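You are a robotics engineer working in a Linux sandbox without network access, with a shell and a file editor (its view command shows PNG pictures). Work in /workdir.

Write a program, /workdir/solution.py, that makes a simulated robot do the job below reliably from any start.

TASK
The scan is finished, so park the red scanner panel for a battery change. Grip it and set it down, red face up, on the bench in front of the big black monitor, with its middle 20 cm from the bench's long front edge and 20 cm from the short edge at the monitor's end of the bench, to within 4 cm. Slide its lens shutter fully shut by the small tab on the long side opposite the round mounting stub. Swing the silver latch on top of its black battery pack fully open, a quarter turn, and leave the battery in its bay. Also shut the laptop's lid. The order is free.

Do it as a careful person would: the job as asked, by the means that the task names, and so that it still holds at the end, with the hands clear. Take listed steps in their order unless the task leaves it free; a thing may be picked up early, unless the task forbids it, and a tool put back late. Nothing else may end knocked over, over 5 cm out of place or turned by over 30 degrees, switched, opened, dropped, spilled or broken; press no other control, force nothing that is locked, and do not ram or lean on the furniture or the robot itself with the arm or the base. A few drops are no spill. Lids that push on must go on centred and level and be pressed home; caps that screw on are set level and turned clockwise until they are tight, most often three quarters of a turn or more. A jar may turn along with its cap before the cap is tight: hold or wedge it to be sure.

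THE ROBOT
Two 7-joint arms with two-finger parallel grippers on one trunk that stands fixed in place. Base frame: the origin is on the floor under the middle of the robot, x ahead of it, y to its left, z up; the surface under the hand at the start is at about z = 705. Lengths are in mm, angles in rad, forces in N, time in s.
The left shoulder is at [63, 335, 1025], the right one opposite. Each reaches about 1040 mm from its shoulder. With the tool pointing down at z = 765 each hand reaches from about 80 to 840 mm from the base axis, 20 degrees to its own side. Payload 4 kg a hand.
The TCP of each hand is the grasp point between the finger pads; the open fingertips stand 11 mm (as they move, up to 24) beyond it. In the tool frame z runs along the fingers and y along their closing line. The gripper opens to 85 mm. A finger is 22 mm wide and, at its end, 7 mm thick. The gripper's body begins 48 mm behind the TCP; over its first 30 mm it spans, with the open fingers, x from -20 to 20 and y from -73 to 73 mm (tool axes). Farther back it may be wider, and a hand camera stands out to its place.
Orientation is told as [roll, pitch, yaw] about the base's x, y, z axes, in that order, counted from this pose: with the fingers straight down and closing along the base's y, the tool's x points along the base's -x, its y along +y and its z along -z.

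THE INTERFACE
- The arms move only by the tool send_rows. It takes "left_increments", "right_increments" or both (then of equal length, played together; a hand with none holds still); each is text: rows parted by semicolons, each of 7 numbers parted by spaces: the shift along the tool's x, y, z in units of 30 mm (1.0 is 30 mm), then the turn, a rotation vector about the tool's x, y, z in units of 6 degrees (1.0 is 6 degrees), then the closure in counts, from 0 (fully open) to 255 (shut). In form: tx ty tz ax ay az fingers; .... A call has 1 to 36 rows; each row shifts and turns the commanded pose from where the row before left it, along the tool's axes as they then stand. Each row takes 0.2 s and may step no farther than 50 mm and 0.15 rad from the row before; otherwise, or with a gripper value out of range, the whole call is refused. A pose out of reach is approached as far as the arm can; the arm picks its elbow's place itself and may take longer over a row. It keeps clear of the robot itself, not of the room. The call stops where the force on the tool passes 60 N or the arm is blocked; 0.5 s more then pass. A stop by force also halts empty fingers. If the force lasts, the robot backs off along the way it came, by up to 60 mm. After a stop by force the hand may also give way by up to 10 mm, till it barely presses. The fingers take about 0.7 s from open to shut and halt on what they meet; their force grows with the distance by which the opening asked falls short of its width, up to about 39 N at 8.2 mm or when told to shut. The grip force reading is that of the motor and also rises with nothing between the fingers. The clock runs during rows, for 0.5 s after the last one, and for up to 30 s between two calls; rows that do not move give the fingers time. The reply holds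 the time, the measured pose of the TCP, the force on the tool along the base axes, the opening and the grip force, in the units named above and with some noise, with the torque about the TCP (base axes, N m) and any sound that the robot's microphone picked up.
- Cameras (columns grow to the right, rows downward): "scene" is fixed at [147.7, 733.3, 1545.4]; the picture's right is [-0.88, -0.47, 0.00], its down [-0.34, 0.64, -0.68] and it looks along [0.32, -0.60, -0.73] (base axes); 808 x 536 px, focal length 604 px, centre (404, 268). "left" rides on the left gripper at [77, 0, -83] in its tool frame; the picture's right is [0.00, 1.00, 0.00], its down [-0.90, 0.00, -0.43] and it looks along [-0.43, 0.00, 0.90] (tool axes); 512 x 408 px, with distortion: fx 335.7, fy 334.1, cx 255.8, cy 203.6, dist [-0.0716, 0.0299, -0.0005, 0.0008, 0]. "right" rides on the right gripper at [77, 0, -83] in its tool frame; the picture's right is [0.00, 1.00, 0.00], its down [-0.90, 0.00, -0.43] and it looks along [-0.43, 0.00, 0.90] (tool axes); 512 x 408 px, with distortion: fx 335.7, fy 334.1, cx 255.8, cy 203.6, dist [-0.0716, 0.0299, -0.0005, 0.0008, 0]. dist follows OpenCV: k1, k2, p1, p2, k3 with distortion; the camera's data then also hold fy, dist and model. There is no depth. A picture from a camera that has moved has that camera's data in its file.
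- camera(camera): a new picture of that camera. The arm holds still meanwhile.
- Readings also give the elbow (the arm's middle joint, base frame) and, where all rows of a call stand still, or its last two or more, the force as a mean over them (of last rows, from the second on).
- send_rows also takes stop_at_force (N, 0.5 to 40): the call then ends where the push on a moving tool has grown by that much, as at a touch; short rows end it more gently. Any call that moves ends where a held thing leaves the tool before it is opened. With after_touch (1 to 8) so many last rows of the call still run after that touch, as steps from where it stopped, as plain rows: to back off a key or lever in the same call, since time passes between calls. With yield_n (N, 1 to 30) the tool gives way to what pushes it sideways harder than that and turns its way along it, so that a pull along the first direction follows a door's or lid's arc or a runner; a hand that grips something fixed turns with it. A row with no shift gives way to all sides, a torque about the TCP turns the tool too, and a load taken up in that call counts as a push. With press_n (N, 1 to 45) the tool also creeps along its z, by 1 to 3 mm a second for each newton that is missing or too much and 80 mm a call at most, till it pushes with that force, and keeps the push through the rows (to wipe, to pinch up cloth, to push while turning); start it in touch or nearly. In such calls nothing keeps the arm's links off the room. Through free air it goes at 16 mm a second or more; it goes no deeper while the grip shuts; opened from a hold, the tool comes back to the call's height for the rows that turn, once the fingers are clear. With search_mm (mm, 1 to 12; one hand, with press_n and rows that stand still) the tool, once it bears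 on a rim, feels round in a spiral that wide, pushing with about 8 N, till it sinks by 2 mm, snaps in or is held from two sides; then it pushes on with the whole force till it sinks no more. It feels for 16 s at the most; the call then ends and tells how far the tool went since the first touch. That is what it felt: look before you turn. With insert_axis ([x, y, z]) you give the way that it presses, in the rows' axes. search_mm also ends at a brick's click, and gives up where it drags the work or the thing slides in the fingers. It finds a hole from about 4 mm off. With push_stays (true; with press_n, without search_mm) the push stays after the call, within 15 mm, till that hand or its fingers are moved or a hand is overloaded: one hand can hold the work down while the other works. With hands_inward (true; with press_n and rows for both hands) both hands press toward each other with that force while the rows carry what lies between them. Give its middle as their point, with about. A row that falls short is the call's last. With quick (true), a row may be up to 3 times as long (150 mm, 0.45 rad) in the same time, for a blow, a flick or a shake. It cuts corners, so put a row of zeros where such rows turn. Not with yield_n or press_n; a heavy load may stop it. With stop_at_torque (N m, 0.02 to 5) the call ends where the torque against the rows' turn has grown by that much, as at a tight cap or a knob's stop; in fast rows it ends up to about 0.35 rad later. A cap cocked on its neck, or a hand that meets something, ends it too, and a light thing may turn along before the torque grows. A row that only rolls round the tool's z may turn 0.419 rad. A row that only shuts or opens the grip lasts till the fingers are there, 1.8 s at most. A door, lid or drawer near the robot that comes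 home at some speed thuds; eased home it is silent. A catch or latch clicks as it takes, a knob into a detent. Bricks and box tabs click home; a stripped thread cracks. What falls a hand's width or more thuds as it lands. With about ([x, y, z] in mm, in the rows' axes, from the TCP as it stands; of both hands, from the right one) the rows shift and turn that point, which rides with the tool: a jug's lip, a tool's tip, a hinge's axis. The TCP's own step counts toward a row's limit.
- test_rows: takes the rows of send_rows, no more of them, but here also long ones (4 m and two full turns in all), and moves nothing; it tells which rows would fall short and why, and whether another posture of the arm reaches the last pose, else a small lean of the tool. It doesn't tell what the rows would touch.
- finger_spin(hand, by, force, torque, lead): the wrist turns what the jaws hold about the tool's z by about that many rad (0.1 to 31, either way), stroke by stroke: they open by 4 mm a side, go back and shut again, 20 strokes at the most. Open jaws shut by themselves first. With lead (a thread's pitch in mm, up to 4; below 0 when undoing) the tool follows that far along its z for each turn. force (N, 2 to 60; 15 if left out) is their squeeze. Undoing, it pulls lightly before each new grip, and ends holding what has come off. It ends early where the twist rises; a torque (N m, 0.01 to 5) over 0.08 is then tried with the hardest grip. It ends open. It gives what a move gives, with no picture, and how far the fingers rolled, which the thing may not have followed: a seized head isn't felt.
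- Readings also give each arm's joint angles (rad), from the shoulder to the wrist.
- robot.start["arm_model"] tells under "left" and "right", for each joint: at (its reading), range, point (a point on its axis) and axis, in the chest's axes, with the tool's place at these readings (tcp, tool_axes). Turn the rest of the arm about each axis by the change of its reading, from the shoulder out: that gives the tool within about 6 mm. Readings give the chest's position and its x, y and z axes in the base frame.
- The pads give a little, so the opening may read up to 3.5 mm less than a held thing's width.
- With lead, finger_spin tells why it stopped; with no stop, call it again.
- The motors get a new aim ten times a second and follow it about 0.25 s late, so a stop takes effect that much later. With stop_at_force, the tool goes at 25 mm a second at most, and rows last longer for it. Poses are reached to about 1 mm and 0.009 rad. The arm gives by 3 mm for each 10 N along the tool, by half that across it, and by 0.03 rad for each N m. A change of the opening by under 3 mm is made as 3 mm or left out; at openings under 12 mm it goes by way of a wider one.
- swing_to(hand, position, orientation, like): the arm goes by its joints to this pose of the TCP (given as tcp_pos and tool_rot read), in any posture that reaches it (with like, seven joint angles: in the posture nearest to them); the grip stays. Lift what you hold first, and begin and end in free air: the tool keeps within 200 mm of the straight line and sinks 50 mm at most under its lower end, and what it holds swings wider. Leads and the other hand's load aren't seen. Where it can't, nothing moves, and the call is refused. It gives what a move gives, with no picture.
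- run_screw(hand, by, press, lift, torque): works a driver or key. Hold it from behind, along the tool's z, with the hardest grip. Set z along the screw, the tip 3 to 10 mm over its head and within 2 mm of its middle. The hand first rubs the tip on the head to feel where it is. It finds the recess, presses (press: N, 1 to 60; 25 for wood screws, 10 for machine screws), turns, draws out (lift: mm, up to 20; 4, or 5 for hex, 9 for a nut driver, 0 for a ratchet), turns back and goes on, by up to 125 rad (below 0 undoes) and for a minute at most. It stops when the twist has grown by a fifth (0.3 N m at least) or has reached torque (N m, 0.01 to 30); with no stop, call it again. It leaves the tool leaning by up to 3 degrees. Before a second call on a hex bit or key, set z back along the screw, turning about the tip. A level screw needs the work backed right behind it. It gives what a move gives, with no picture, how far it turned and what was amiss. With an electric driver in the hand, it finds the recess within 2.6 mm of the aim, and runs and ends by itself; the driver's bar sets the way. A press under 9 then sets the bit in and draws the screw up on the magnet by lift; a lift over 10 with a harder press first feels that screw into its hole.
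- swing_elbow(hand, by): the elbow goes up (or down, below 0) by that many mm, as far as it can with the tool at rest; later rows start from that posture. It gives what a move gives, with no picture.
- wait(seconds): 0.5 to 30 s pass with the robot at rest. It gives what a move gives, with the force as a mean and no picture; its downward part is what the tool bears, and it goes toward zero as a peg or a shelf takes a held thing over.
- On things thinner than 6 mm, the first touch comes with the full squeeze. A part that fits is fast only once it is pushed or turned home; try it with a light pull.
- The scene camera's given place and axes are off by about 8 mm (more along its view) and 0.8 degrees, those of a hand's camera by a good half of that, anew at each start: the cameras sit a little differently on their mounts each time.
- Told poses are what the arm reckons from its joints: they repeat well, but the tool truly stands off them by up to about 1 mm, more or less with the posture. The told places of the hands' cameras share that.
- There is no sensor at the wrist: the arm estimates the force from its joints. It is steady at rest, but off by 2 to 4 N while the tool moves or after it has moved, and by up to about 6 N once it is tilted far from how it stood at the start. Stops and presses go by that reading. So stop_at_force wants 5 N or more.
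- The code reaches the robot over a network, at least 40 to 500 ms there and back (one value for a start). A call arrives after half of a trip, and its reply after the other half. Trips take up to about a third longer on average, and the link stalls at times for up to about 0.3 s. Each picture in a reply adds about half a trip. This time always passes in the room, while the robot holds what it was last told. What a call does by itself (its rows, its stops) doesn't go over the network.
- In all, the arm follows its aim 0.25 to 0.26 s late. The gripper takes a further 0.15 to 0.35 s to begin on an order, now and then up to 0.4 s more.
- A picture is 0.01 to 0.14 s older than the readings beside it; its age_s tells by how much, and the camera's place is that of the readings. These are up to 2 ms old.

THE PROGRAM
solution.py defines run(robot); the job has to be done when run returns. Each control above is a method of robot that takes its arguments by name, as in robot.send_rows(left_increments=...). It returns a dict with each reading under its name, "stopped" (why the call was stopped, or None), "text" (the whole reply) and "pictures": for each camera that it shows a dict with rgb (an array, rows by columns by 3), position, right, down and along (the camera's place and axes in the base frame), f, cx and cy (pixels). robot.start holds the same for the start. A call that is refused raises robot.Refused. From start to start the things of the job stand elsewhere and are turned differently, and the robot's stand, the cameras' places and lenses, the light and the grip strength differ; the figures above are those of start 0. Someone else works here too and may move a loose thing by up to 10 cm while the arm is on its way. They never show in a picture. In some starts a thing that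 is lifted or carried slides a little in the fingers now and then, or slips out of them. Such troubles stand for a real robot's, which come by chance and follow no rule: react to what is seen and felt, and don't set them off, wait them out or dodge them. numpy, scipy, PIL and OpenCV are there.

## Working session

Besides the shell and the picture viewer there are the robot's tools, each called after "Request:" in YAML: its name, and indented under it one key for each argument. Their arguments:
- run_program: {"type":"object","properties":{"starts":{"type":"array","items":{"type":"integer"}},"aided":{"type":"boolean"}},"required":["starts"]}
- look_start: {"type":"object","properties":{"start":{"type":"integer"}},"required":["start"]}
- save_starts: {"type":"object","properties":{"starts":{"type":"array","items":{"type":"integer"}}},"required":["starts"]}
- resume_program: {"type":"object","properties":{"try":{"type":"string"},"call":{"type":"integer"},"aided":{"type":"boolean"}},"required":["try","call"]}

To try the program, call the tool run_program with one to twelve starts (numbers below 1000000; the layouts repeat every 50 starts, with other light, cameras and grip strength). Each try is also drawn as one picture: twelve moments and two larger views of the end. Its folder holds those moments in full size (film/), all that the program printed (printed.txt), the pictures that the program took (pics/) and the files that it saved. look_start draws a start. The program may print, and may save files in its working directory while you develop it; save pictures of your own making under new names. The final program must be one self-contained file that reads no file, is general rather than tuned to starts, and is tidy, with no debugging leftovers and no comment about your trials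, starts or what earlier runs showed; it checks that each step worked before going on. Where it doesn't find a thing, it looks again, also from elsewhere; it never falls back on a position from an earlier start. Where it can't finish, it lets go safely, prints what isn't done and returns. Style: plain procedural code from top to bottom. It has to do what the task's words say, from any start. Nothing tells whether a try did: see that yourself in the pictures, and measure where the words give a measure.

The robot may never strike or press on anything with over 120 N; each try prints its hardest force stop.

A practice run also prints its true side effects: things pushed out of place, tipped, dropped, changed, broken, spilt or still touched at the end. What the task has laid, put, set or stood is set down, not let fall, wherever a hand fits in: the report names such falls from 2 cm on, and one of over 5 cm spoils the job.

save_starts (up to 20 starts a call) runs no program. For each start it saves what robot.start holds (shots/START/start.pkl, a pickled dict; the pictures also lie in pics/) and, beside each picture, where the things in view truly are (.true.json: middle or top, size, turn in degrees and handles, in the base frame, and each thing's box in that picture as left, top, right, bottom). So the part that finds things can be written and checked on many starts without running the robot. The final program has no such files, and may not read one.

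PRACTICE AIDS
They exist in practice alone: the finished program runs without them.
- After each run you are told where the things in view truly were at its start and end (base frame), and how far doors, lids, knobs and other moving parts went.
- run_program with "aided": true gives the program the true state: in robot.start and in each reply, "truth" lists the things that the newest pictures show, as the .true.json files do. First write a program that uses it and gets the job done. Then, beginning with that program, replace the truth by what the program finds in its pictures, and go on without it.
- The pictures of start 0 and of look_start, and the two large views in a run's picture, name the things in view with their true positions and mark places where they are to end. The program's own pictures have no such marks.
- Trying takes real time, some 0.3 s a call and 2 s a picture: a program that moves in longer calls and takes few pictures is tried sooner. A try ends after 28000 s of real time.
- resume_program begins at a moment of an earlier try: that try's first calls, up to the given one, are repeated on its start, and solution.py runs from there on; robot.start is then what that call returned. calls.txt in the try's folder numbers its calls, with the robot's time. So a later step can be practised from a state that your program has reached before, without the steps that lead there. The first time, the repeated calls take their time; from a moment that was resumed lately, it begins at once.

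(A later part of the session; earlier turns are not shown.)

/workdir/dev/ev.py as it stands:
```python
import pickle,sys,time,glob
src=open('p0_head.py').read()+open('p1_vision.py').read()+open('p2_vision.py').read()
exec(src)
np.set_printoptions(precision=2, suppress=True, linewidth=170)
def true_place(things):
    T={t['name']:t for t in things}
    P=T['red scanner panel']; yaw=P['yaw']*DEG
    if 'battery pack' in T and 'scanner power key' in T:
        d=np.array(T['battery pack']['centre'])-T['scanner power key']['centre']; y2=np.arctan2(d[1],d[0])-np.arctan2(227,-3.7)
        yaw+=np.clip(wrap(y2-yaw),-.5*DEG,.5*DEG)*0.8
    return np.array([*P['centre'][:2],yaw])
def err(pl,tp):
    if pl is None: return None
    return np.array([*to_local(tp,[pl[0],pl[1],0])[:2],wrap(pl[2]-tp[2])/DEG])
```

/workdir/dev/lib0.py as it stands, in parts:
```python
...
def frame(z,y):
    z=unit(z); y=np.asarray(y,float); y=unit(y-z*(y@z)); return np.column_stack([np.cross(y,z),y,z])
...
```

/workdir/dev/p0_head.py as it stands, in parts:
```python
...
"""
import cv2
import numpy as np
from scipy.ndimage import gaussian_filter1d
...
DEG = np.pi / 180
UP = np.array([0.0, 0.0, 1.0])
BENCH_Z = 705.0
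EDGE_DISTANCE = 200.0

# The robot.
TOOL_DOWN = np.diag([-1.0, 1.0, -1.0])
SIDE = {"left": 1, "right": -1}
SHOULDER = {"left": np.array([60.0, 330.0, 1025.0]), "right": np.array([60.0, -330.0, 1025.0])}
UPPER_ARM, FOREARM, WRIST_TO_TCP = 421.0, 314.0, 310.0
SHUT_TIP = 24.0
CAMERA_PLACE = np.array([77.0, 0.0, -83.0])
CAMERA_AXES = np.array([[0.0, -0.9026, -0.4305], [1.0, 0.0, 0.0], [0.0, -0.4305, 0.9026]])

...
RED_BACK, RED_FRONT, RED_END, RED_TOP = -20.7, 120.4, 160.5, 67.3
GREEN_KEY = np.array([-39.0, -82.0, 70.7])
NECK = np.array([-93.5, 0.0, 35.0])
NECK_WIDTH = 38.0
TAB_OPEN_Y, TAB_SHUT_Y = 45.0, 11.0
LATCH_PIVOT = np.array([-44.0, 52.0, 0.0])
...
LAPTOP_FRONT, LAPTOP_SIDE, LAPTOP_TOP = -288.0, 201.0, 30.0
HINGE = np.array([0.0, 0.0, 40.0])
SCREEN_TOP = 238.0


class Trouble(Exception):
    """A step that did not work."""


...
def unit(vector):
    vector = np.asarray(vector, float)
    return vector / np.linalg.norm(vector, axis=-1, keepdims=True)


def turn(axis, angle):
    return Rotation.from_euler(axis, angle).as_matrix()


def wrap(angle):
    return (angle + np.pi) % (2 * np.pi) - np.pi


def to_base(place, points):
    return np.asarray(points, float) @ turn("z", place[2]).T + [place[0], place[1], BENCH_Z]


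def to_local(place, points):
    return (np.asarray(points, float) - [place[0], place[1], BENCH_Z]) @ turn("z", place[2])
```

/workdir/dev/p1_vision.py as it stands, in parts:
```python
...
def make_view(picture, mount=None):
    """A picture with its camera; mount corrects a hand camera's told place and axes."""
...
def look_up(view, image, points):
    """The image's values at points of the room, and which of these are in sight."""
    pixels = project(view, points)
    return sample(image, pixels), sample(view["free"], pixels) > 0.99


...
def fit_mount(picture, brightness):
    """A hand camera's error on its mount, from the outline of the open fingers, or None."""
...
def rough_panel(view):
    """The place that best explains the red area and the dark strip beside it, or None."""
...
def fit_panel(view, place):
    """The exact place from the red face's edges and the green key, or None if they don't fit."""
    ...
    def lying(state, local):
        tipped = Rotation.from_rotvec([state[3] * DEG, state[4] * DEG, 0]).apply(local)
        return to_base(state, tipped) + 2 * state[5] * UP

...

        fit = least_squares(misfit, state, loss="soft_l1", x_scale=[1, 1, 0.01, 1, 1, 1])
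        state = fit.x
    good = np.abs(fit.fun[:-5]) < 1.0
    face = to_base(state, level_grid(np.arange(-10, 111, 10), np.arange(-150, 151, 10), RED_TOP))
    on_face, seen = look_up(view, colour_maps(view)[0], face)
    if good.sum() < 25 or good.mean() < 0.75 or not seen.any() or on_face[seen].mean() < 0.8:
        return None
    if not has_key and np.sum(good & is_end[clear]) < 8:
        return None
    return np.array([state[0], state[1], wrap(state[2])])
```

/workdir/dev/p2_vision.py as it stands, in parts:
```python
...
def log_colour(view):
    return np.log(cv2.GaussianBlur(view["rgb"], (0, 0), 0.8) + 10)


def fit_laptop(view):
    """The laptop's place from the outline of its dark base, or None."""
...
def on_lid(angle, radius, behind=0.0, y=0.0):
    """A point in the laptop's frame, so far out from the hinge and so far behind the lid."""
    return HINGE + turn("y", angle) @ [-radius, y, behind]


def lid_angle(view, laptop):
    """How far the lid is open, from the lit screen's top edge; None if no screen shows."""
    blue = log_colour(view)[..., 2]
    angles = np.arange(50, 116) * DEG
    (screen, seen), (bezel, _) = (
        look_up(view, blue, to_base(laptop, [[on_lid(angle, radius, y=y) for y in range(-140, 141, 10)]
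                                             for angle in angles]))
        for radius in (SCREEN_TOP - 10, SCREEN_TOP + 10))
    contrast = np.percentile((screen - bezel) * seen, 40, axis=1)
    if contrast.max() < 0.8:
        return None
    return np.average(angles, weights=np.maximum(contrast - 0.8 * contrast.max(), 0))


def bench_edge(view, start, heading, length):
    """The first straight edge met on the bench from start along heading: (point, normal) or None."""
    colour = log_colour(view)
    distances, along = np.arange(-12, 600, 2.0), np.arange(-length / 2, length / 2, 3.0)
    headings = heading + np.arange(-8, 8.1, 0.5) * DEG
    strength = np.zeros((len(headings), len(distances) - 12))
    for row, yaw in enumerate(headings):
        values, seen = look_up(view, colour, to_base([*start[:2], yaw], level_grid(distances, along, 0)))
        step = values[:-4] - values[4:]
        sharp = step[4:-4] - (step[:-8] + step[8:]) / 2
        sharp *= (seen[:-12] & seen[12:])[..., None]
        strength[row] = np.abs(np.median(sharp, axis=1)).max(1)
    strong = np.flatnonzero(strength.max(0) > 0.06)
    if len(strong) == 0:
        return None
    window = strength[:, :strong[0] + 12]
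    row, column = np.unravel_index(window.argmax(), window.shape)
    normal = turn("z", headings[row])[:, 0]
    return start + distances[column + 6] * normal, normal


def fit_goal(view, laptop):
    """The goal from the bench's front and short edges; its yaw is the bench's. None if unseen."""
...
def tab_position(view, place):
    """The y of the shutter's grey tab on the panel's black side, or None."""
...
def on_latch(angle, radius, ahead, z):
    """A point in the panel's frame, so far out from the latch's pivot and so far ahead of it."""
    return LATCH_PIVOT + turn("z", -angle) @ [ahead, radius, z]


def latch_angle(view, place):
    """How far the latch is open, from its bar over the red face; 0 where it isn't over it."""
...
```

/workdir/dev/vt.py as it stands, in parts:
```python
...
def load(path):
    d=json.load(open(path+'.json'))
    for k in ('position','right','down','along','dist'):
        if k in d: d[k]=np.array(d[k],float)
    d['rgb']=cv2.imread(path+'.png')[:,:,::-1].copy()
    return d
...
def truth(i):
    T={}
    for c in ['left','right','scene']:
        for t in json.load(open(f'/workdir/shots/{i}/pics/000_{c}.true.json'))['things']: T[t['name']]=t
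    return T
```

View /tmp/a.png

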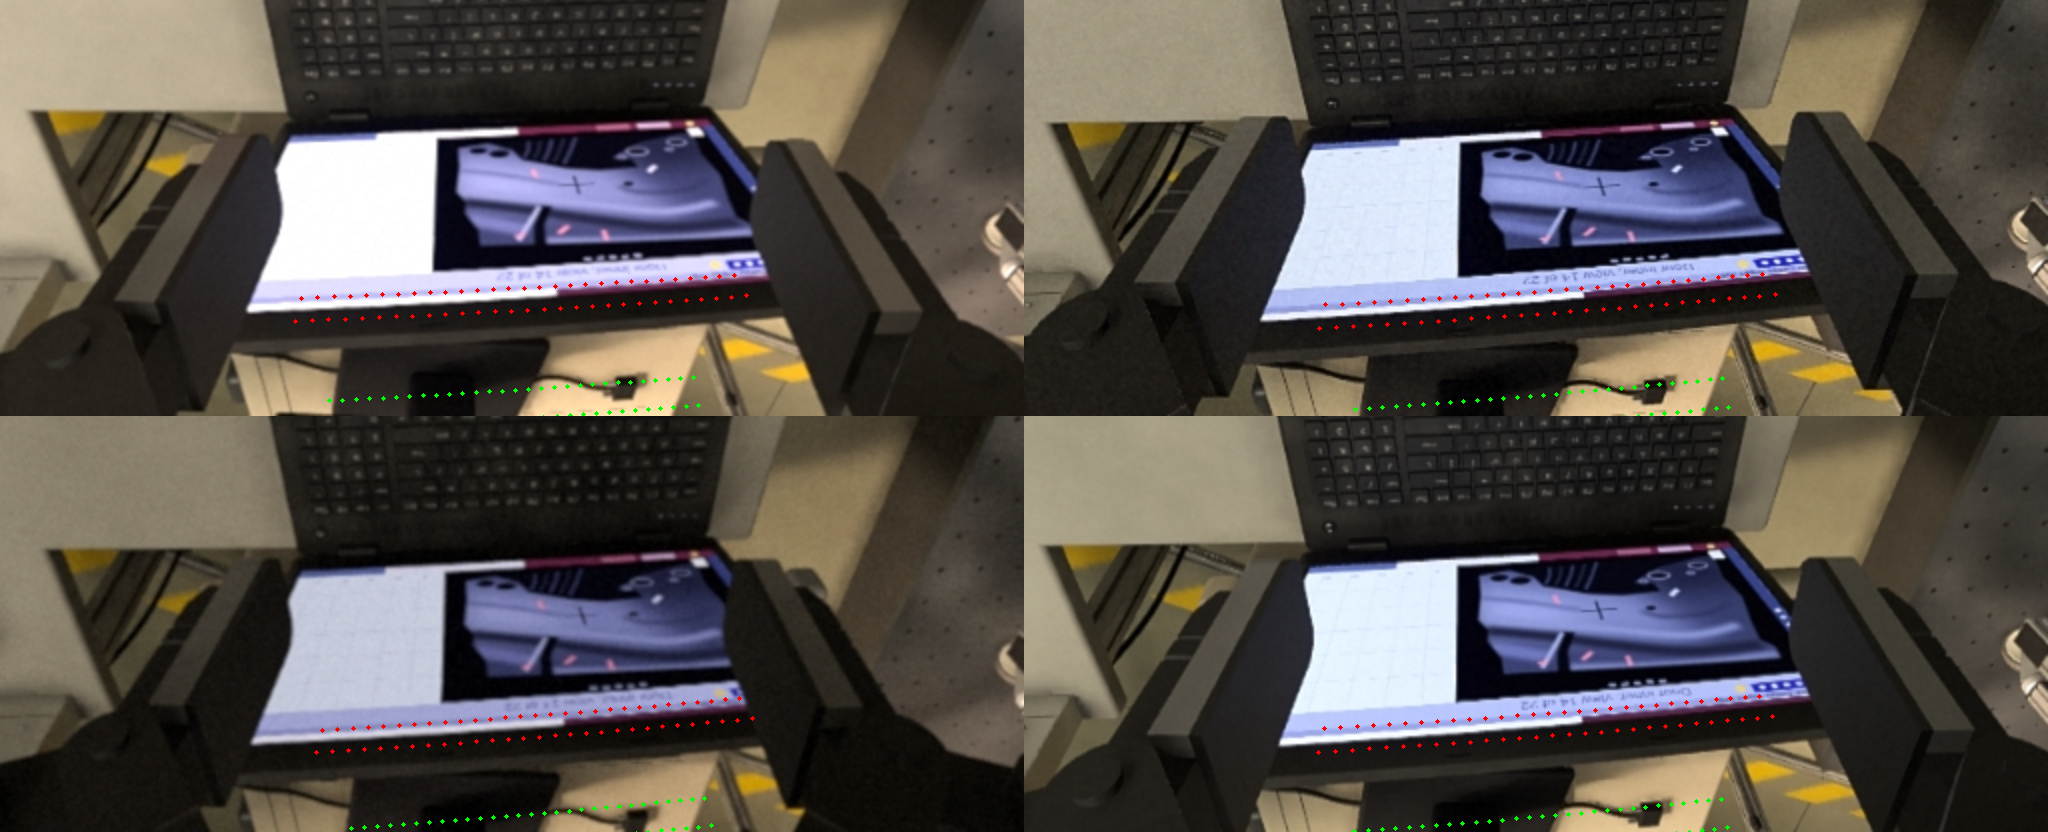

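```bash
cd /workdir/dev; python3 - <<'E'
s=open('p2_vision.py').read()
old=s[s.index('    blue = log_colour(view)[..., 2]'):s.index('    if contrast.max() < 0.8:')]
new='''    colour = log_colour(view)
    angles = np.arange(50, 116) * DEG
    (screen, seen), (bezel, also_seen) = (
        look_up(view, colour, to_base(laptop, [[on_lid(angle, radius, y=y) for y in range(-140, 141, 10)]
                                               for angle in angles]))
        for radius in (SCREEN_TOP - 12, SCREEN_TOP + 10))
    lit = seen & also_seen & (screen[..., 2] > screen[..., 0] - 0.05)
    contrast = np.percentile((screen - bezel)[..., 2] * lit, 40, axis=1)
'''
s=s.replace(old,new)
open('p2_vision.py','w').write(s)
s=open('p1_vision.py').read()
s=s.replace('''    if not has_key and np.sum(good & is_end[clear]) < 8:
        return None
''','''    key_in_sight = look_up(view, green, lying(state, ring))[1].all()
    if not has_key and (key_in_sight or np.sum(good & is_end[clear]) < 8):
        return None
''')
open('p1_vision.py','w').write(s)
s=open('p0_head.py').read()
s=s.replace('''NECK = np.array''','''PANEL_CORNERS = np.array([(-68, -162, 0), (128, -162, 0), (142, 50, 0), (128, 162, 0),
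                          (-68, 162, 0), (-121, 32, 0), (-121, -32, 0), (-68, -162, 0)])
PANEL_MIDDLE = np.array([12.0, 0.0, 0.0])
PANEL_WEIGHT = 20.5
NECK = np.array''')
s=s.replace('''SHUT_TIP = 24.0
''','''STAND_FRONT = 150.0
OPEN, LOOSE, SHUT = 0, 125, 255
SHUT_TIP = 24.0
''')
open('p0_head.py','w').write(s)
E
cat > p3_plan.py <<'E'


# ---------------------------------------------------------------- reach and planning

def tool_axes(yaw, pitch=0.0, roll=0.0):
    """Fingers down and closing along y at this yaw, then pitched about y and rolled about x."""
    return turn("x", roll) @ turn("y", -pitch) @ turn("z", yaw) @ TOOL_DOWN


def pose_at(place, position, axes):
    return to_base(place, position), turn("z", place[2]) @ axes


def looking_pose(eye, target, yaw):
    along = unit(np.subtract(target, eye))
    down = unit(np.cross(along, turn("z", yaw)[:, 1]))
    axes = np.column_stack([np.cross(down, along), down, along]) @ CAMERA_AXES.T
    return eye - axes @ CAMERA_PLACE, axes


def posture(hand, position, axes):
    """The seven joint angles for tool poses, with the elbow up."""
    wrist = position - WRIST_TO_TCP * axes[..., 2] - SHOULDER[hand]
    span = np.linalg.norm(wrist, axis=-1)
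    heading = np.arctan2(wrist[..., 1], wrist[..., 0])
    elbow = np.arccos(np.clip((span ** 2 - UPPER_ARM ** 2 - FOREARM ** 2) / (2 * UPPER_ARM * FOREARM), -1, 1))
    shoulder = np.arccos(wrist[..., 2] / span) - np.arctan2(FOREARM * np.sin(elbow),
                                                           UPPER_ARM + FOREARM * np.cos(elbow))
    forearm = turn("z", heading) @ turn("y", shoulder + elbow)
    bend = np.swapaxes(forearm, -1, -2) @ axes
    side = SIDE[hand]
    return np.stack([-side * heading, shoulder, 0 * span, elbow,
                     side * np.arctan2(bend[..., 1, 2], bend[..., 0, 2]),
                     np.arccos(np.clip(bend[..., 2, 2], -1, 1)),
                     side * np.arctan2(-bend[..., 2, 1], bend[..., 2, 0])], -1)


def strain(joints):
    """How near a run of postures comes to the joints' ends: 1 at an end, 0.8 if well clear."""
    nearness = np.abs(joints - [0, 0, 0, 1.4, 0, 0, 0]) / [2.5, 2.2, 3, 1.13, 2.5, 2.04, 3.05]
    jump = np.abs(np.diff(joints, axis=-2)).max((-1, -2), initial=0) > np.pi
    return np.maximum(nearness.max((-1, -2)), 0.8) + jump


def easiest(hand, options):
    """Of several runs of poses, the one that strains the arm least and begins nearest."""
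    def cost(poses):
        joints = np.array([posture(hand, *pose) for pose in poses])
        return strain(joints) + 0.01 * np.abs(joints[0] - readings[hand + "_joint angles"]).sum()
    return min(options, key=cost)


def neck_poses(yaw, roll):
    """Hover, entry and holding poses on the stub's neck, in the panel's frame.

    Leaning away from the panel wedges the fingers between the stub's flange and collar,
    so that the panel hangs level.
    """
    entry, hold = tool_axes(yaw, 4 * DEG, roll), tool_axes(yaw, 13 * DEG, roll)
    depth = 4 - 13 * abs(roll)
    return [(NECK + (depth - 200) * entry[:, 2], entry), (NECK + depth * entry[:, 2], entry),
            (NECK + depth * hold[:, 2], hold)]


def routes(start, goal, laptop):
    """Runs of places from start to goal that clear the laptop and the robot, with their costs."""
    progress = np.linspace(0, 1, 21)
    outline = np.linspace(PANEL_CORNERS[:-1], PANEL_CORNERS[1:], 8).reshape(-1, 3)
    found, costs = [], []
    for crosswise, askew in itertools.product((-90, 90), (0, -12, 12, -24, 24)):
        yaw = goal[2] + (crosswise + askew) * DEG
        end = to_base([*goal[:2], yaw], -PANEL_MIDDLE)
        short_turn = wrap(yaw - start[2])
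        for sweep, lane, turning in itertools.product(
                (short_turn, short_turn - np.copysign(2 * np.pi, short_turn)),
                (end[0] - 25, end[0], start[0]), ((0, 1), (0, 0.5), (0.4, 1))):
            route = np.column_stack([np.interp(progress, (0, 0.2, 0.8, 1), (start[0], lane, lane, end[0])),
                                     np.interp(progress, (0, 1), (start[1], end[1])),
                                     np.interp(progress, turning, (start[2], start[2] + sweep))])
            points = np.array([to_base(place, outline) for place in route])
            x, y, _ = np.moveaxis(to_local(laptop, points), -1, 0)
            gaps = np.minimum(np.maximum(LAPTOP_FRONT - x, np.abs(y) - LAPTOP_SIDE),
                              points[..., 0] - STAND_FRONT).min(1)
            if abs(sweep) < 1.6 * np.pi and gaps.min() >= min(15, gaps[0]):
                found.append(route)
                costs.append(0.01 * abs(sweep) + 0.001 * abs(askew) - 0.001 * min(gaps[1:].min(), 30))
    return np.array(found), np.array(costs)


def carry_plans(start, goal, laptop):
    """For each way to hold the panel its best route, the easiest first: (hand, grip, route)."""
    places, costs = routes(start, goal, laptop)
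    if len(places) == 0:
        return []
    turned = turn("z", places[..., 2])
    origins = places * [1, 1, 0] + (BENCH_Z + CARRY_HEIGHT) * UP
    plans = []
    for hand, yaw, roll in itertools.product(SIDE, (0, np.pi), np.array([0, -9, 9, -18, 18]) * DEG):
        grip = neck_poses(yaw, roll)
        approach = [posture(hand, *pose_at(start, *pose)) for pose in grip]
        carry = posture(hand, origins + turned @ grip[-1][0], turned @ grip[-1][1])
        strains = strain(np.concatenate([np.broadcast_to(approach, (len(carry), 3, 7)), carry], 1))
        best = np.argmin(strains + costs)
        if strains[best] < 1.1:
            plans.append((strains[best] + costs[best] + 0.25 * abs(roll), hand, grip, places[best]))
    return [plan[1:] for plan in sorted(plans, key=lambda plan: plan[0])]
E
python3 - <<'E'
s=open('/workdir/dev/p0_head.py').read()
s=s.replace('import cv2\n','import itertools\n\nimport cv2\n')
s=s.replace('''def turn(axis, angle):
    return Rotation.from_euler(axis, angle).as_matrix()
''','''def turn(axis, angle):
    vectors = np.multiply.outer(angle, np.eye(3)["xyz".index(axis)])
    return Rotation.from_rotvec(vectors.reshape(-1, 3)).as_matrix().reshape(np.shape(angle) + (3, 3))
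''')
s=s.replace('EDGE_DISTANCE = 200.0\n','EDGE_DISTANCE = 200.0\nCARRY_HEIGHT = 32.0\n')
s=s.replace('''CAMERA_AXES = np.array([[0.0, -0.9026, -0.4305], [1.0, 0.0, 0.0], [0.0, -0.4305, 0.9026]])''','''CAMERA_AXES = np.array([[0.0, -0.90259, -0.4305], [1.0, 0.0, 0.0], [0.0, -0.4305, 0.90259]])''')
open('/workdir/dev/p0_head.py','w').write(s)
E
sed -i "s/open('p2_vision.py').read()/open('p2_vision.py').read()+open('p3_plan.py').read()/" ev.py
cat > t5.py <<'E'
exec(open('ev.py').read())
import vt
s=pickle.load(open('../shots/0/start.pkl','rb'))
for h in SIDE: print(posture(h,np.array(s[h+'_tcp_pos']),TOOL_DOWN),s[h+'_joint angles'])
print(posture('right',np.array([332.6, -212.7, 1046.5]),Rotation.from_euler('xyz',[0.004, 0.449, 2.881]).as_matrix()@TOOL_DOWN))
def show(tag,st,goal,lap):
    t=time.time(); P=carry_plans(st,goal,lap); t=time.time()-t
    if not P: print(tag,st[:2],round(st[2]/DEG),'NONE'); return
    hand,grip,route=P[0]
    J=np.array([posture(hand,*pose_at(st,*p)) for p in grip]+[posture(hand,*pose_at(pl,grip[-1][0]+32*UP,grip[-1][1])) for pl in route])
    ax=grip[-1][1]
    print(tag,st[:2],round(st[2]/DEG),len(P),hand,'flip',int(np.sign(ax[1,1])),'roll',round(np.arcsin(ax[2,1])/DEG),'end',round(route[-1,2]/DEG),'lane',round(route[10,0]),'strain %.2f'%strain(J),'q4',J[:,3].min().round(2),J[:,3].max().round(2),'q7',np.abs(J[:,6]).max().round(2),'%.1fs'%t)
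for i in range(30):
    T=vt.truth(i); B=np.array(T['bench space in front of the monitor']['top']); pv=T['laptop lid']['pivot']
    show(i,true_place(T.values()),np.array([B[0]-10,B[1]-20,0]),np.array([pv[0],pv[1],3*DEG]))
E
python3 t5.py; python3 t3.py | head -24
```

```text
[0.59 0.1  0.   1.36 0.   1.69 2.55] [0.574, 0.096, -0.019, 1.36, 0.002, 1.686, 2.548]
[ 0.57  0.07  0.    1.39 -0.    1.68  2.57] [0.499, 0.073, -0.077, 1.386, 0.005, 1.682, 2.566]
[ 0.82 -0.2   0.    2.14  0.46  1.04 -1.29]
0 [379. -99.] -163 17 left flip 1 roll 0 end -90 lane 435 strain 0.80 q4 1.1 2.0 q7 1.03 0.2s
1 [ 429. -340.] 179 10 right flip 1 roll 0 end 90 lane 410 strain 0.80 q4 1.49 1.73 q7 2.25 0.2s
2 [ 403. -170.] 179 14 right flip 1 roll 0 end 90 lane 410 strain 0.80 q4 1.32 1.73 q7 2.35 0.1s
3 [ 383. -206.] 88 7 right flip 1 roll 0 end 90 lane 385 strain 0.80 q4 1.49 2.28 q7 2.25 0.2s
4 [417. -88.] 90 14 left flip 1 roll 0 end 90 lane 385 strain 0.80 q4 0.72 2.01 q7 0.75 0.1s
5 [ 463. -345.] -107 13 right flip 1 roll 0 end -270 lane 410 strain 0.80 q4 1.37 1.86 q7 2.25 0.1s
6 [ 461. -285.] -98 14 left flip 1 roll 0 end -90 lane 385 strain 0.80 q4 0.79 2.24 q7 2.28 0.1s
7 [ 440. -297.] 76 5 right flip 1 roll 0 end 90 lane 485 strain 0.80 q4 0.74 2.15 q7 2.35 0.2s
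8 [ 415. -267.] 91 9 right flip 1 roll 0 end 90 lane 385 strain 0.80 q4 1.64 2.25 q7 2.13 0.1s
9 [ 349. -166.] -79 18 left flip -1 roll 0 end -90 lane 385 strain 0.80 q4 1.65 2.29 q7 2.3 0.1s
10 [ 372. -423.] -6 6 left flip -1 roll 18 end -90 lane 385 strain 0.80 q4 0.8 2.2 q7 1.91 0.2s
11 [ 389. -235.] 74 8 right flip 1 roll 9 end 90 lane 435 strain 0.80 q4 1.34 2.23 q7 2.04 0.1s
12 [ 386. -268.] -163 14 right flip 1 roll 0 end -270 lane 410 strain 0.80 q4 1.32 1.86 q7 2.35 0.1s
13 [ 394. -229.] 165 11 right flip 1 roll 0 end 90 lane 435 strain 0.80 q4 1.17 1.85 q7 2.3 0.1s
14 [344. -68.] 9 14 left flip 1 roll 0 end 90 lane 385 strain 0.80 q4 1.59 1.92 q7 1.73 0.1s
15 [ 357. -121.] -85 19 left flip -1 roll 0 end -90 lane 385 strain 0.80 q4 1.73 2.27 q7 2.23 0.1s
16 [ 390. -219.] -15 15 left flip -1 roll 0 end -90 lane 435 strain 0.80 q4 1.26 2.26 q7 2.11 0.2s
17 [483. -39.] -179 13 left flip 1 roll 0 end -90 lane 435 strain 0.80 q4 0.65 1.97 q7 0.96 0.1s
18 [ 407. -263.] -5 12 left flip -1 roll 0 end -90 lane 435 strain 0.80 q4 0.93 2.3 q7 2.18 0.2s
19 [ 454. -302.] -78 18 left flip -1 roll 0 end -90 lane 435 strain 0.80 q4 0.9 2.12 q7 2.18 0.1s
20 [ 406. -269.] -173 12 right flip 1 roll 0 end -270 lane 410 strain 0.80 q4 1.49 1.79 q7 2.25 0.1s
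21 [ 392. -226.] 91 7 right flip 1 roll 0 end 90 lane 435 strain 0.80 q4 1.35 2.24 q7 2.2 0.1s
22 [ 391. -119.] -106 17 left flip 1 roll 0 end -90 lane 435 strain 0.80 q4 1.52 2.07 q7 1.98 0.1s
23 [ 383. -382.] -98 14 left flip -1 roll 0 end -90 lane 435 strain 0.80 q4 0.51 2.06 q7 2.11 0.1s
24 [ 396. -330.] 2 6 left flip 1 roll -9 end 90 lane 435 strain 0.80 q4 0.94 1.92 q7 1.85 0.1s
25 [ 487. -259.] -164 12 right flip 1 roll 0 end -270 lane 435 strain 0.80 q4 1.17 1.48 q7 2.3 0.1s
26 [409. -78.] -91 17 left flip 1 roll 0 end -90 lane 385 strain 0.80 q4 1.67 2.26 q7 2.2 0.1s
27 [ 396. -324.] -106 15 left flip 1 roll 0 end -90 lane 385 strain 0.80 q4 0.76 2.23 q7 2.24 0.1s
28 [ 361. -202.] -90 18 left flip -1 roll 0 end -90 lane 385 strain 0.80 q4 1.47 2.26 q7 2.23 0.1s
29 [ 399. -448.] -174 9 right flip 1 roll 0 end -270 lane 410 strain 0.80 q4 1.56 1.8 q7 2.13 0.1s
(17, 'start') laptop [ 2.94 -1.16 -1.  ] lid None goal [-1.29 -1.36  0.  ] 0.3 0.3
(17, 'corner') laptop None lid None goal [-1.62 -1.72  0.5 ] 0.3 0.3
(17, 'laptop') laptop [ 4.84 -3.26 -1.  ] lid 74.9 goal None 0.3 0.1
     over 55.61896537324471 0.0
     over2 55.67948627001938 0.0
     tab 46.148825779841786 0.0
(7, 'start') laptop None lid None goal [-4.17 -3.13 -1.  ] 0.3 0.3
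(7, 'corner') laptop None lid None goal [-1.62 -1.88  0.5 ] 0.3 0.3
(7, 'laptop') laptop [ 4.84 -3.26 -1.  ] lid 74.6 goal None 0.3 0.1
     over None 0.0
     over2 None 0.0
     tab 46.934211157844494 0.0
(5, 'start') laptop None lid None goal None 0.3 0.1
(5, 'corner') laptop None lid None goal [6.22 6.1  0.  ] 0.3 0.3
(5, 'laptop') laptop [13.03  0.32  0.  ] lid 75.0 goal None 0.3 0.1
     over None 0.0
     over2 None 0.0
     tab 46.30785842880106 0.0
(13, 'start') laptop None lid None goal [-1.99 -4.89 -0.5 ] 0.3 0.3
(13, 'corner') laptop None lid None goal [-1.78 -4.3   0.  ] 0.3 0.3
(13, 'laptop') laptop [ 2.73 -5.15 -1.  ] lid 75.0 goal None 0.3 0.1
     over None 0.0
     over2 None 0.0
     tab 46.804190192738545 0.0
```

```bash
cd /workdir/dev; python3 - <<'E'
s=open('p3_plan.py').read()
old=s[s.index('def easiest('):s.index('def neck_poses(')]
new='''def easiest_first(runs, hands=tuple(SIDE)):
    """Pairs of a hand and a run of poses, sorted by the arm's strain and its way to the run."""
    def cost(option):
        hand, poses = option
        joints = np.array([posture(hand, *pose) for pose in poses])
        way = np.abs(joints[0] - readings[hand + "_joint angles"]).sum()
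        return strain(joints) + 0.01 * way + 0.04 * is_parked(hand)
    return sorted(itertools.product(hands, runs), key=cost)[:4]


'''
s=s.replace(old,new)
open('p3_plan.py','w').write(s)
s=open('p0_head.py').read()
s=s.replace('''

class Trouble''','''
readings = {}
closure = {hand: OPEN for hand in SIDE}
mounts = {hand: np.zeros(6) for hand in SIDE}
finger_pictures = {hand: [] for hand in SIDE}
panel_spots = [np.array([420.0, y, BENCH_Z]) for y in (-250, 50, 320, -520)]


class Trouble''')
s=s.replace('CARRY_HEIGHT = 32.0\n','CARRY_HEIGHT = 32.0\nCLEAR_HEIGHT = 200.0\n')
s=s.replace('STAND_FRONT = 150.0\n','STAND_FRONT = 150.0\nREST = {"left": np.array([290.0, 600.0, 1170.0]), "right": np.array([290.0, -600.0, 1170.0])}\n')
s=s.replace('SHUT_TIP = 24.0\n','SHUT_TIP, PUSHER_HALF_WIDTH, PUSHER_HALF_THICKNESS = 24.0, 11.0, 7.0\n')
s=s.replace('TAB_OPEN_Y, TAB_SHUT_Y = 45.0, 11.0','TAB_SHUT_Y = 12.0')
s=s.replace('SCREEN_TOP = 238.0','SCREEN_TOP, LID_BACK = 238.0, 8.0')
open('p0_head.py','w').write(s)
E
cat > p4_move.py <<'E'


# ---------------------------------------------------------------- moving and looking

def tool_pose(hand):
    axes = Rotation.from_euler("xyz", readings[hand + "_tool_rot"]).as_matrix() @ TOOL_DOWN
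    return np.array(readings[hand + "_tcp_pos"], float), axes


def raised(pose, height):
    return pose[0] + height * UP, pose[1]


def is_parked(hand):
    return np.linalg.norm(tool_pose(hand)[0] - REST[hand]) < 30


def load(hand):
    return -readings[hand + "_ft_force"][2]


def rows_through(hand, poses, step, spin):
    position, axes = tool_pose(hand)
    rows = []
    for target, target_axes in poses:
        shift, twist = target - position, Rotation.from_matrix(axes.T @ target_axes).as_rotvec()
        count = int(max(np.linalg.norm(shift) / step, np.linalg.norm(twist) / spin)) + 1
        for _ in range(count):
            numbers = np.append(axes.T @ shift / 30, twist / (6 * DEG)) / count
            rows.append(" ".join(f"{number:.4f}" for number in numbers) + f" {closure[hand]}")
            axes = axes @ Rotation.from_rotvec(twist / count).as_matrix()
        position = target
    return rows


def play(robot, hand, rows, force=None):
    """Plays rows; tells why they were stopped, or None."""
    limit = {} if force is None else {"stop_at_force": force}
    for first in range(0, len(rows), 36):
        readings.update(robot.send_rows(**{hand + "_increments": "; ".join(rows[first:first + 36])}, **limit))
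        if readings["stopped"]:
            return readings["stopped"]
    return None


def move(robot, hand, poses, step=30.0, spin=0.05, guard=None):
    """Goes through the poses, where nothing should stop the tool."""
    stopped = play(robot, hand, rows_through(hand, poses, step, spin), guard)
    if stopped or np.linalg.norm(tool_pose(hand)[0] - poses[-1][0]) > 15:
        raise Trouble(stopped or f"the {hand} arm fell short")


def feel(robot, hand, pose, force, step=1.0):
    """Creeps toward the pose; tells whether the tool met something."""
    return play(robot, hand, rows_through(hand, [pose], step, 0.05), force) is not None


def set_fingers(robot, hand, counts):
    if closure[hand] != counts:
        closure[hand] = counts
        play(robot, hand, [f"0 0 0 0 0 0 {counts}"] * 4)
    return readings[hand + "_gripper_width"]


def let_go(robot, hand):
    """Sets down what the hand holds and takes the open hand up into free air."""
    if closure[hand] != OPEN and readings[hand + "_gripper_width"] > 20:
        for _ in range(3):
            if closure[hand] == SHUT and load(hand) > 7:
                feel(robot, hand, raised(tool_pose(hand), -CARRY_HEIGHT - 20), max(load(hand) - 3, 6), 2.5)
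        set_fingers(robot, hand, OPEN)
    rise = max(BENCH_Z + CLEAR_HEIGHT - tool_pose(hand)[0][2], 80 * (closure[hand] != OPEN))
    if rise > 10:
        play(robot, hand, rows_through(hand, [raised(tool_pose(hand), rise)], 20.0, 0.05))
    set_fingers(robot, hand, OPEN)


def swing(robot, hand, pose):
    let_go(robot, hand)
    orientation = Rotation.from_matrix(pose[1] @ TOOL_DOWN).as_euler("xyz")
    like = np.clip(posture(hand, *pose), -3, 3)
    readings.update(robot.swing_to(hand=hand, position=pose[0].tolist(),
                                   orientation=orientation.tolist(), like=like.tolist()))
    if readings["stopped"]:
        raise Trouble(readings["stopped"])


def rest(robot, hand):
    if not is_parked(hand):
        swing(robot, hand, (REST[hand], tool_axes(-130 * DEG * SIDE[hand])))


def begin(robot, options):
    """Swings to the first pose of the first option whose hand reaches all of its poses."""
    for option in options:
        hand, poses = option[:2]
        rest(robot, "left" if hand == "right" else "right")
        try:
            swing(robot, hand, poses[0])
        except robot.Refused:
            continue
        rows = "; ".join(rows_through(hand, poses, 1000.0, np.pi))
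        if len(poses) == 1 or "fall short" not in robot.test_rows(**{hand + "_increments": rows})["text"]:
            return option
    raise Trouble("out of reach")


def take_view(robot, hand):
    """A picture with the fingers open; each one also refines the camera's mount."""
    picture = robot.camera(camera=hand)["pictures"][hand]
    finger_pictures[hand].append(np.asarray(picture["rgb"], np.float32).max(2))
    mount = fit_mount(picture, np.mean(finger_pictures[hand], 0))
    if mount is not None:
        mounts[hand] = mount
    return make_view(picture, mounts[hand])


def look(robot, eye, target, yaws, hands=tuple(SIDE)):
    hand, _ = begin(robot, easiest_first([[looking_pose(eye, target, yaw)] for yaw in yaws], hands))
    return take_view(robot, hand)
E
cat > p5_main.py <<'E'


# ---------------------------------------------------------------- the laptop and the bench

def find_laptop(robot):
    for x, y in ((850, 220), (950, 120), (780, 320), (850, -50)):
        view = look(robot, np.array([x - 330.0, y - 30, 1240]), (x, y, 780), (0, np.pi), ["left"])
        laptop = fit_laptop(view)
        if laptop is not None:
            return laptop
    raise Trouble("the laptop is not in sight")


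def find_goal(robot, laptop):
    for x, y, yaw in ((-480, 150, np.pi), (-540, 230, np.pi / 2), (-450, 80, -np.pi / 2)):
        target = to_base(laptop, [x, y, 0])
        goal = fit_goal(look(robot, target + [0, -40, 520], target, [yaw], ["left"]), laptop)
        if goal is not None:
            return goal
    raise Trouble("the bench's edges are not in sight")


def look_at_lid(robot, laptop):
    eye, target = to_base(laptop, [(-430, -40, 530), (-100, 0, 90)])
    return lid_angle(look(robot, eye, target, laptop[2] + np.array([0, np.pi]), ["left"]), laptop)


def lid_poses(laptop, angle, yaw):
    """The shut fingers' way from above the lid to behind it, and along its arc."""
    def pose(angle, radius, behind):
        axes = tool_axes(yaw, min(0.6 * angle, 1.0))
        return pose_at(laptop, on_lid(angle, radius, behind) - SHUT_TIP * axes[:, 2], axes)
    start = angle + 9 * DEG
    return ([pose(start, 370, -150), pose(start, 315, 14)]
            + [pose(along, 240, 14) for along in np.linspace(start, 3 * DEG, 16)])


def shut_lid(robot, laptop):
    angle = look_at_lid(robot, laptop) or np.pi / 2
    hand, poses = begin(robot, easiest_first([lid_poses(laptop, angle, yaw) for yaw in (0, np.pi)], ["left"]))
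    set_fingers(robot, hand, SHUT)
    move(robot, hand, poses[1:2])
    move(robot, hand, poses[2:3], guard=10)
    for first in range(3, len(poses), 5):
        move(robot, hand, poses[first:first + 5], guard=15)
    touched = feel(robot, hand, raised(poses[-1], -32), 8)
    gap = tool_pose(hand)[0][2] - SHUT_TIP - (BENCH_Z + HINGE[2] + LID_BACK)
    if not touched or gap > 4 or look_at_lid(robot, laptop) is not None:
        raise Trouble("the lid did not come home")
    return True


# ---------------------------------------------------------------- the panel

def find_panel(robot):
    """The panel's place and a view from above; looks first where it should be, then all along the bench."""
    for spot in list(panel_spots):
        for aside in ((0, 0), (0, 0), (-40, 30), (30, -40)):
            view = look(robot, spot + [*aside, 450], spot + RED_TOP * UP, np.arange(12) * np.pi / 6)
            place = rough_panel(view)
            if place is None:
                break
            looked_at, spot = spot, to_base(place, OVERVIEW_SPOT)
            place = fit_panel(view, place)
            if place is not None and np.linalg.norm(spot - looked_at) < 50:
                expect_panel(place)
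                return place, view
    raise Trouble("the panel is not in sight")


def expect_panel(place):
    panel_spots[:-4] = [to_base(place, OVERVIEW_SPOT)]


def check_panel(robot, hand, place):
    """The panel's place once more, from where the hand now is."""
    view = take_view(robot, hand)
    place = fit_panel(view, place)
    if place is None:
        raise Trouble("the panel is not where it was")
    return place, view


def grip_neck(robot, hand, place, grip):
    _, entry, hold = (pose_at(place, *pose) for pose in grip)
    move(robot, hand, [(entry[0] - 110 * entry[1][:, 2], entry[1])])
    move(robot, hand, [(entry[0] - 45 * entry[1][:, 2], entry[1])], guard=6)
    move(robot, hand, [entry], guard=8)
    if set_fingers(robot, hand, LOOSE) > NECK_WIDTH + 10:
        raise Trouble("the fingers are not round the stub's neck")
    move(robot, hand, [hold], spin=0.03)
    if abs(set_fingers(robot, hand, SHUT) - NECK_WIDTH) > 4:
        raise Trouble("the fingers did not shut on the stub's neck")


def park_panel(robot, goal, laptop):
    """True if the panel lies at the goal; else carries it there, low over the bench."""
    place, _ = find_panel(robot)
    if np.linalg.norm(to_base(place, PANEL_MIDDLE)[:2] - goal[:2]) < 15:
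        return True
    hand, _, grip, route = begin(robot, carry_plans(place, goal, laptop))
    place, _ = check_panel(robot, hand, place)
    grip_neck(robot, hand, place, grip)
    stages = [[place]] + [route[first:first + 4] for first in range(1, len(route), 4)]
    for stage, step in zip(stages, [5.0] + [15.0] * len(stages)):
        move(robot, hand, [raised(pose_at(stop, *grip[-1]), CARRY_HEIGHT) for stop in stage], step)
        expect_panel(stage[-1])
        if load(hand) < PANEL_WEIGHT / 2 or abs(readings[hand + "_gripper_width"] - NECK_WIDTH) > 4:
            raise Trouble("the panel does not hang in the fingers")
    let_go(robot, hand)
    return False


def push_home(robot, hand, poses):
    """Lowers the shut fingers and pushes through the poses, the last of which lies beyond the end stop."""
    set_fingers(robot, hand, SHUT)
    move(robot, hand, [(np.append(poses[0][0][:2], BENCH_Z + CLEAR_HEIGHT), poses[0][1])], spin=0.1)
    move(robot, hand, [(np.append(poses[0][0][:2], BENCH_Z + 160), poses[0][1])])
    move(robot, hand, poses[:1], guard=6)
    move(robot, hand, poses[1:-1], guard=12)
    feel(robot, hand, poses[-1], 7)
    position, axes = tool_pose(hand)
    move(robot, hand, [(position + 5 * unit(poses[-2][0] - poses[-1][0]), axes)])
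    let_go(robot, hand)


def shutter_poses(place, tab_y, yaw):
    touching = 4 + PUSHER_HALF_THICKNESS
    return [pose_at(place, (143, y + touching, 36 + SHUT_TIP), tool_axes(yaw))
            for y in (tab_y + 12, TAB_SHUT_Y + 8, TAB_SHUT_Y - 10)]


def shut_shutter(robot):
    """True if the shutter is shut; else pushes its tab home."""
    place, _ = find_panel(robot)
    eye, target = to_base(place, [(265, 28, 320), (80, 28, 60)])
    runs = [[looking_pose(eye, target, place[2] + yaw)] + shutter_poses(place, 46, yaw) for yaw in (0, np.pi)]
    hand, poses = begin(robot, easiest_first(runs))
    yaw = np.pi * (poses[-1][1][:, 1] @ turn("z", place[2])[:, 1] < 0)
    place, view = check_panel(robot, hand, place)
    tab_y = tab_position(view, place)
    if tab_y is None:
        raise Trouble("the shutter's tab is not in sight")
    if tab_y < TAB_SHUT_Y + 2.5:
        return True
    push_home(robot, hand, shutter_poses(place, tab_y, yaw))
    return False


def latch_poses(place, yaw):
    def touching(angle):
        behind = 3 + PUSHER_HALF_WIDTH * abs(np.cos(angle)) + PUSHER_HALF_THICKNESS * abs(np.sin(angle))
        return on_latch(angle, 41, -behind, 107 + SHUT_TIP)
    way = [touching(angle) for angle in np.arange(-15, 76, 10) * DEG] + [touching(np.pi / 2) - [0, 10, 0]]
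    return [pose_at(place, point, tool_axes(yaw)) for point in way]


def open_latch(robot):
    """True if the latch is fully open; else swings it open by its fin."""
    place, view = find_panel(robot)
    if latch_angle(view, place) > 85 * DEG:
        return True
    runs = [latch_poses(place, yaw) for yaw in (0, np.pi)]
    hand, poses = begin(robot, easiest_first([[raised(run[0], 130)] + run for run in runs]))
    yaw = np.pi * (poses[-1][1][:, 1] @ turn("z", place[2])[:, 1] < 0)
    place, _ = check_panel(robot, hand, place)
    push_home(robot, hand, latch_poses(place, yaw))
    return False


# ---------------------------------------------------------------- the job

def see_to(robot, tries, step, *arguments):
    """Repeats a step until it gives a result; None if it never does."""
    for _ in range(tries):
        try:
            result = step(robot, *arguments)
            if result is not False:
                return result
        except (Trouble, robot.Refused) as trouble:
            print(f"{step.__name__}: {trouble}")
            for hand in SIDE:
                let_go(robot, hand)
    return None


def run(robot):
    readings.update(robot.start)
    for hand in SIDE:
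        finger_pictures[hand].append(np.asarray(robot.start["pictures"][hand]["rgb"], np.float32).max(2))

    laptop = see_to(robot, 2, find_laptop)
    goal = None if laptop is None else see_to(robot, 2, find_goal, laptop)
    done = {"shutting the lid": laptop is not None and see_to(robot, 3, shut_lid, laptop)}

    # The second round looks everything over, and mends what has changed meanwhile.
    for _ in range(2):
        done["parking the panel"] = goal is not None and see_to(robot, 10, park_panel, goal, laptop)
        done["shutting the shutter"] = see_to(robot, 5, shut_shutter)
        done["opening the latch"] = see_to(robot, 5, open_latch)

    for hand in SIDE:
        see_to(robot, 2, rest, hand)
    missing = [name for name, worked in done.items() if not worked]
    print("Not done: " + ", ".join(missing) if missing else "All done.")
E
python3 - <<'E'
s=open('/workdir/dev/p3_plan.py').read()
s=s.replace('''the easiest first: (hand, grip, route)."""''','''the easiest first: (hand, poses, grip, route)."""''')
old=s[s.index('        if strains[best] < 1.1:'):]
new='''        if strains[best] < 1.1:
            poses = [pose_at(start, *pose) for pose in grip]
            poses += [raised(pose_at(place, *grip[-1]), CARRY_HEIGHT) for place in places[best]]
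            cost = strains[best] + costs[best] + 0.25 * abs(roll) + 0.005 * is_parked(hand)
            plans.append((cost, hand, poses, grip, places[best]))
    return [plan[1:] for plan in sorted(plans, key=lambda plan: plan[0])]
'''
s=s.replace(old,new)
open('/workdir/dev/p3_plan.py','w').write(s)
s=open('/workdir/dev/p0_head.py').read()
s=s.replace('PANEL_WEIGHT = 20.5\n','PANEL_WEIGHT = 20.5\nOVERVIEW_SPOT = np.array([20.0, 25.0, 0.0])\n')
open('/workdir/dev/p0_head.py','w').write(s)
E
cat > devtail.py <<'E'


# ---- development logging
import pickle, time, traceback
_LOG = []; _VIEWS = []
def _fmt(v):
    if isinstance(v, (np.ndarray, list, tuple)):
        try: return np.array2string(np.asarray(v, float), precision=3, suppress_small=True, max_line_width=300)
        except Exception: return str(v)
    return str(v)
def _log(*a): _LOG.append("%6.1f " % readings.get("clock", 0) + " ".join(_fmt(x) for x in a))
_T = {}
class _Spy:
    def __init__(self, robot): self.r = robot; self.start = robot.start; self.Refused = robot.Refused
    def __getattr__(self, name):
        def call(**kw):
            try: r = getattr(self.r, name)(**kw)
            except self.r.Refused as e:
                _log("REFUSED", name, str(e)[:200]); raise
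            if name == "camera":
                for t in r.get("truth", []): _T[t["name"]] = t
                p = r["pictures"][kw["camera"]]
                _VIEWS.append(dict(hand=kw["camera"], pic=p, truth=r.get("truth"), clock=readings["clock"]))
                P = _T.get("red scanner panel", {})
                _log("  camera", len(_VIEWS) - 1, kw["camera"], "truth", P.get("centre"), P.get("yaw"), P.get("tilt"), [_T.get(k, {}).get("now") for k in ("lens shutter", "battery latch", "laptop lid")])
            elif name == "test_rows": _log("  test", r["text"][:250])
            else:
                h = kw.get("hand") or ("left" if "left_increments" in kw else "right")
                _LOG.append("%6.1f   %s %s %s %s F%s T%s w%s q%s %s %s %s" % (r["clock"], name[:5], h, r[h + "_tcp_pos"], r[h + "_tool_rot"], r[h + "_ft_force"], r[h + "_torque"], r[h + "_gripper_width"], np.round(r[h + "_joint angles"], 1), kw.get("stop_at_force", ""), (r["stopped"] or "")[:110], r.get("heard", "")))
            return r
        return call
def _wrap(name):
    f = globals()[name]
    def g(*a, **k):
        if name in _STEPS: _log("==", name)
        try: r = f(*a, **k)
        except Trouble as e:
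            if name in _STEPS: _log("TROUBLE", name, e)
            raise
        if name == "fit_mount" and r is not None: _log("   ", name, np.r_[r[:3], r[3:] / DEG])
        elif name in ("lid_angle", "latch_angle") and r is not None: _log("   ", name, round(r / DEG, 1))
        elif name in ("fit_panel", "rough_panel", "fit_laptop", "fit_goal") and r is not None: _log("   ", name, np.r_[r[:2], r[2] / DEG].round(1))
        else: _log("   ", name, r)
        return r
    g.__name__ = name; globals()[name] = g
_STEPS = ("find_laptop", "find_goal", "shut_lid", "park_panel", "shut_shutter", "open_latch")
for _n in _STEPS + ("fit_mount", "fit_panel", "rough_panel", "fit_laptop", "fit_goal", "lid_angle", "latch_angle", "tab_position"): _wrap(_n)
_run = run
def run(robot):
    try: _run(_Spy(robot))
    finally:
        open("log.txt", "w").write("\n".join(_LOG) + "\n")
        pickle.dump(dict(views=_VIEWS, start=robot.start), open("log.pkl", "wb"))
E
cat > build.sh <<'E'
#!/bin/bash
cd /workdir/dev
cat p0_head.py p1_vision.py p2_vision.py p3_plan.py p4_move.py p5_main.py > clean.py
if [ "$1" = "final" ]; then cp clean.py ../solution.py; else cat clean.py devtail.py $2 > ../solution.py; fi
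python3 -c "import sys; sys.path.insert(0,'/workdir'); import solution; print('ok')"
E
chmod +x build.sh; ./build.sh
```

```text
ok
```

Request:
run_program:
  starts: [4]
  aided: true

```text
start 4: the program ran to its end; ended at 167 s after 70 calls; force stops 0; side effects: none; picture: runs/007_start4/film.png
truly, at the start (base frame, mm): red scanner panel middle [417.0, -88.0, 755.0], turned 90.0 degrees; bench space in front of the monitor top [420.0, 330.0, 705.0], turned -90.0 degrees; lens shutter middle [397.0, 38.0, 742.0], slid to 34.0 (shut 0.0, open 34.0); battery latch middle [332.0, -131.0, 811.0], turned to 0.0 degrees (shut 0.0, open 90.0); laptop lid middle [870.0, 243.0, 877.0], turned to 75.0 degrees (shut 0.0, open 110.0); battery pack middle [311.0, -131.0, 789.0], turned 90.0 degrees; scanner scan key middle [498.0, -128.0, 775.0], slid to -0.0 (shut 0.0, open 2.0)
truly, at the end (base frame, mm): red scanner panel middle [417.0, -88.0, 755.0], turned 90.0 degrees; bench space in front of the monitor top [420.0, 330.0, 705.0], turned -90.0 degrees; lens shutter middle [431.0, 38.0, 742.0], slid to 0.0 (shut 0.0, open 34.0); battery latch middle [364.0, -99.0, 811.0], turned to 90.0 degrees (shut 0.0, open 90.0); laptop lid middle [870.0, 243.0, 877.0], turned to 75.0 degrees (shut 0.0, open 110.0)
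truly, parts that move: lens shutter slides from 0 (shut) to 34 (open) mm: 34 at the start, -0 to 34 on the way, 0 at the end; battery latch turns from 0 (shut) to 90 (open) degrees: 0 at the start, 0 to 90 on the way, 90 at the end; laptop lid turns from 0 (shut) to 110 (open) degrees: 75 at the start, 75 to 75 on the way, 75 at the end; scanner scan key slides from 0 (shut) to 2 (open) mm: -0 at the start, -0 to -0 on the way, -0 at the end; laptop space key slides from 0 (shut) to 2 (open) mm: -0 at the start, -0 to -0 on the way, -0 at the end; laptop enter key slides from 0 (shut) to 2 (open) mm: -0 at the start, -0 to -0 on the way, -0 at the end; laptop power key slides from 0 (shut) to 2 (open) mm: -0 at the start, -0 to -0 on the way, -0 at the end; laptop escape key slides from 0 (shut) to 2 (open) mm: -0 at the start, -0 to -0 on the way, -0 at the end
find_goal: out of reach
find_goal: out of reach
shut_lid: out of reach
shut_lid: out of reach
shut_lid: out of reach
Not done: shutting the lid, parking the panel
```

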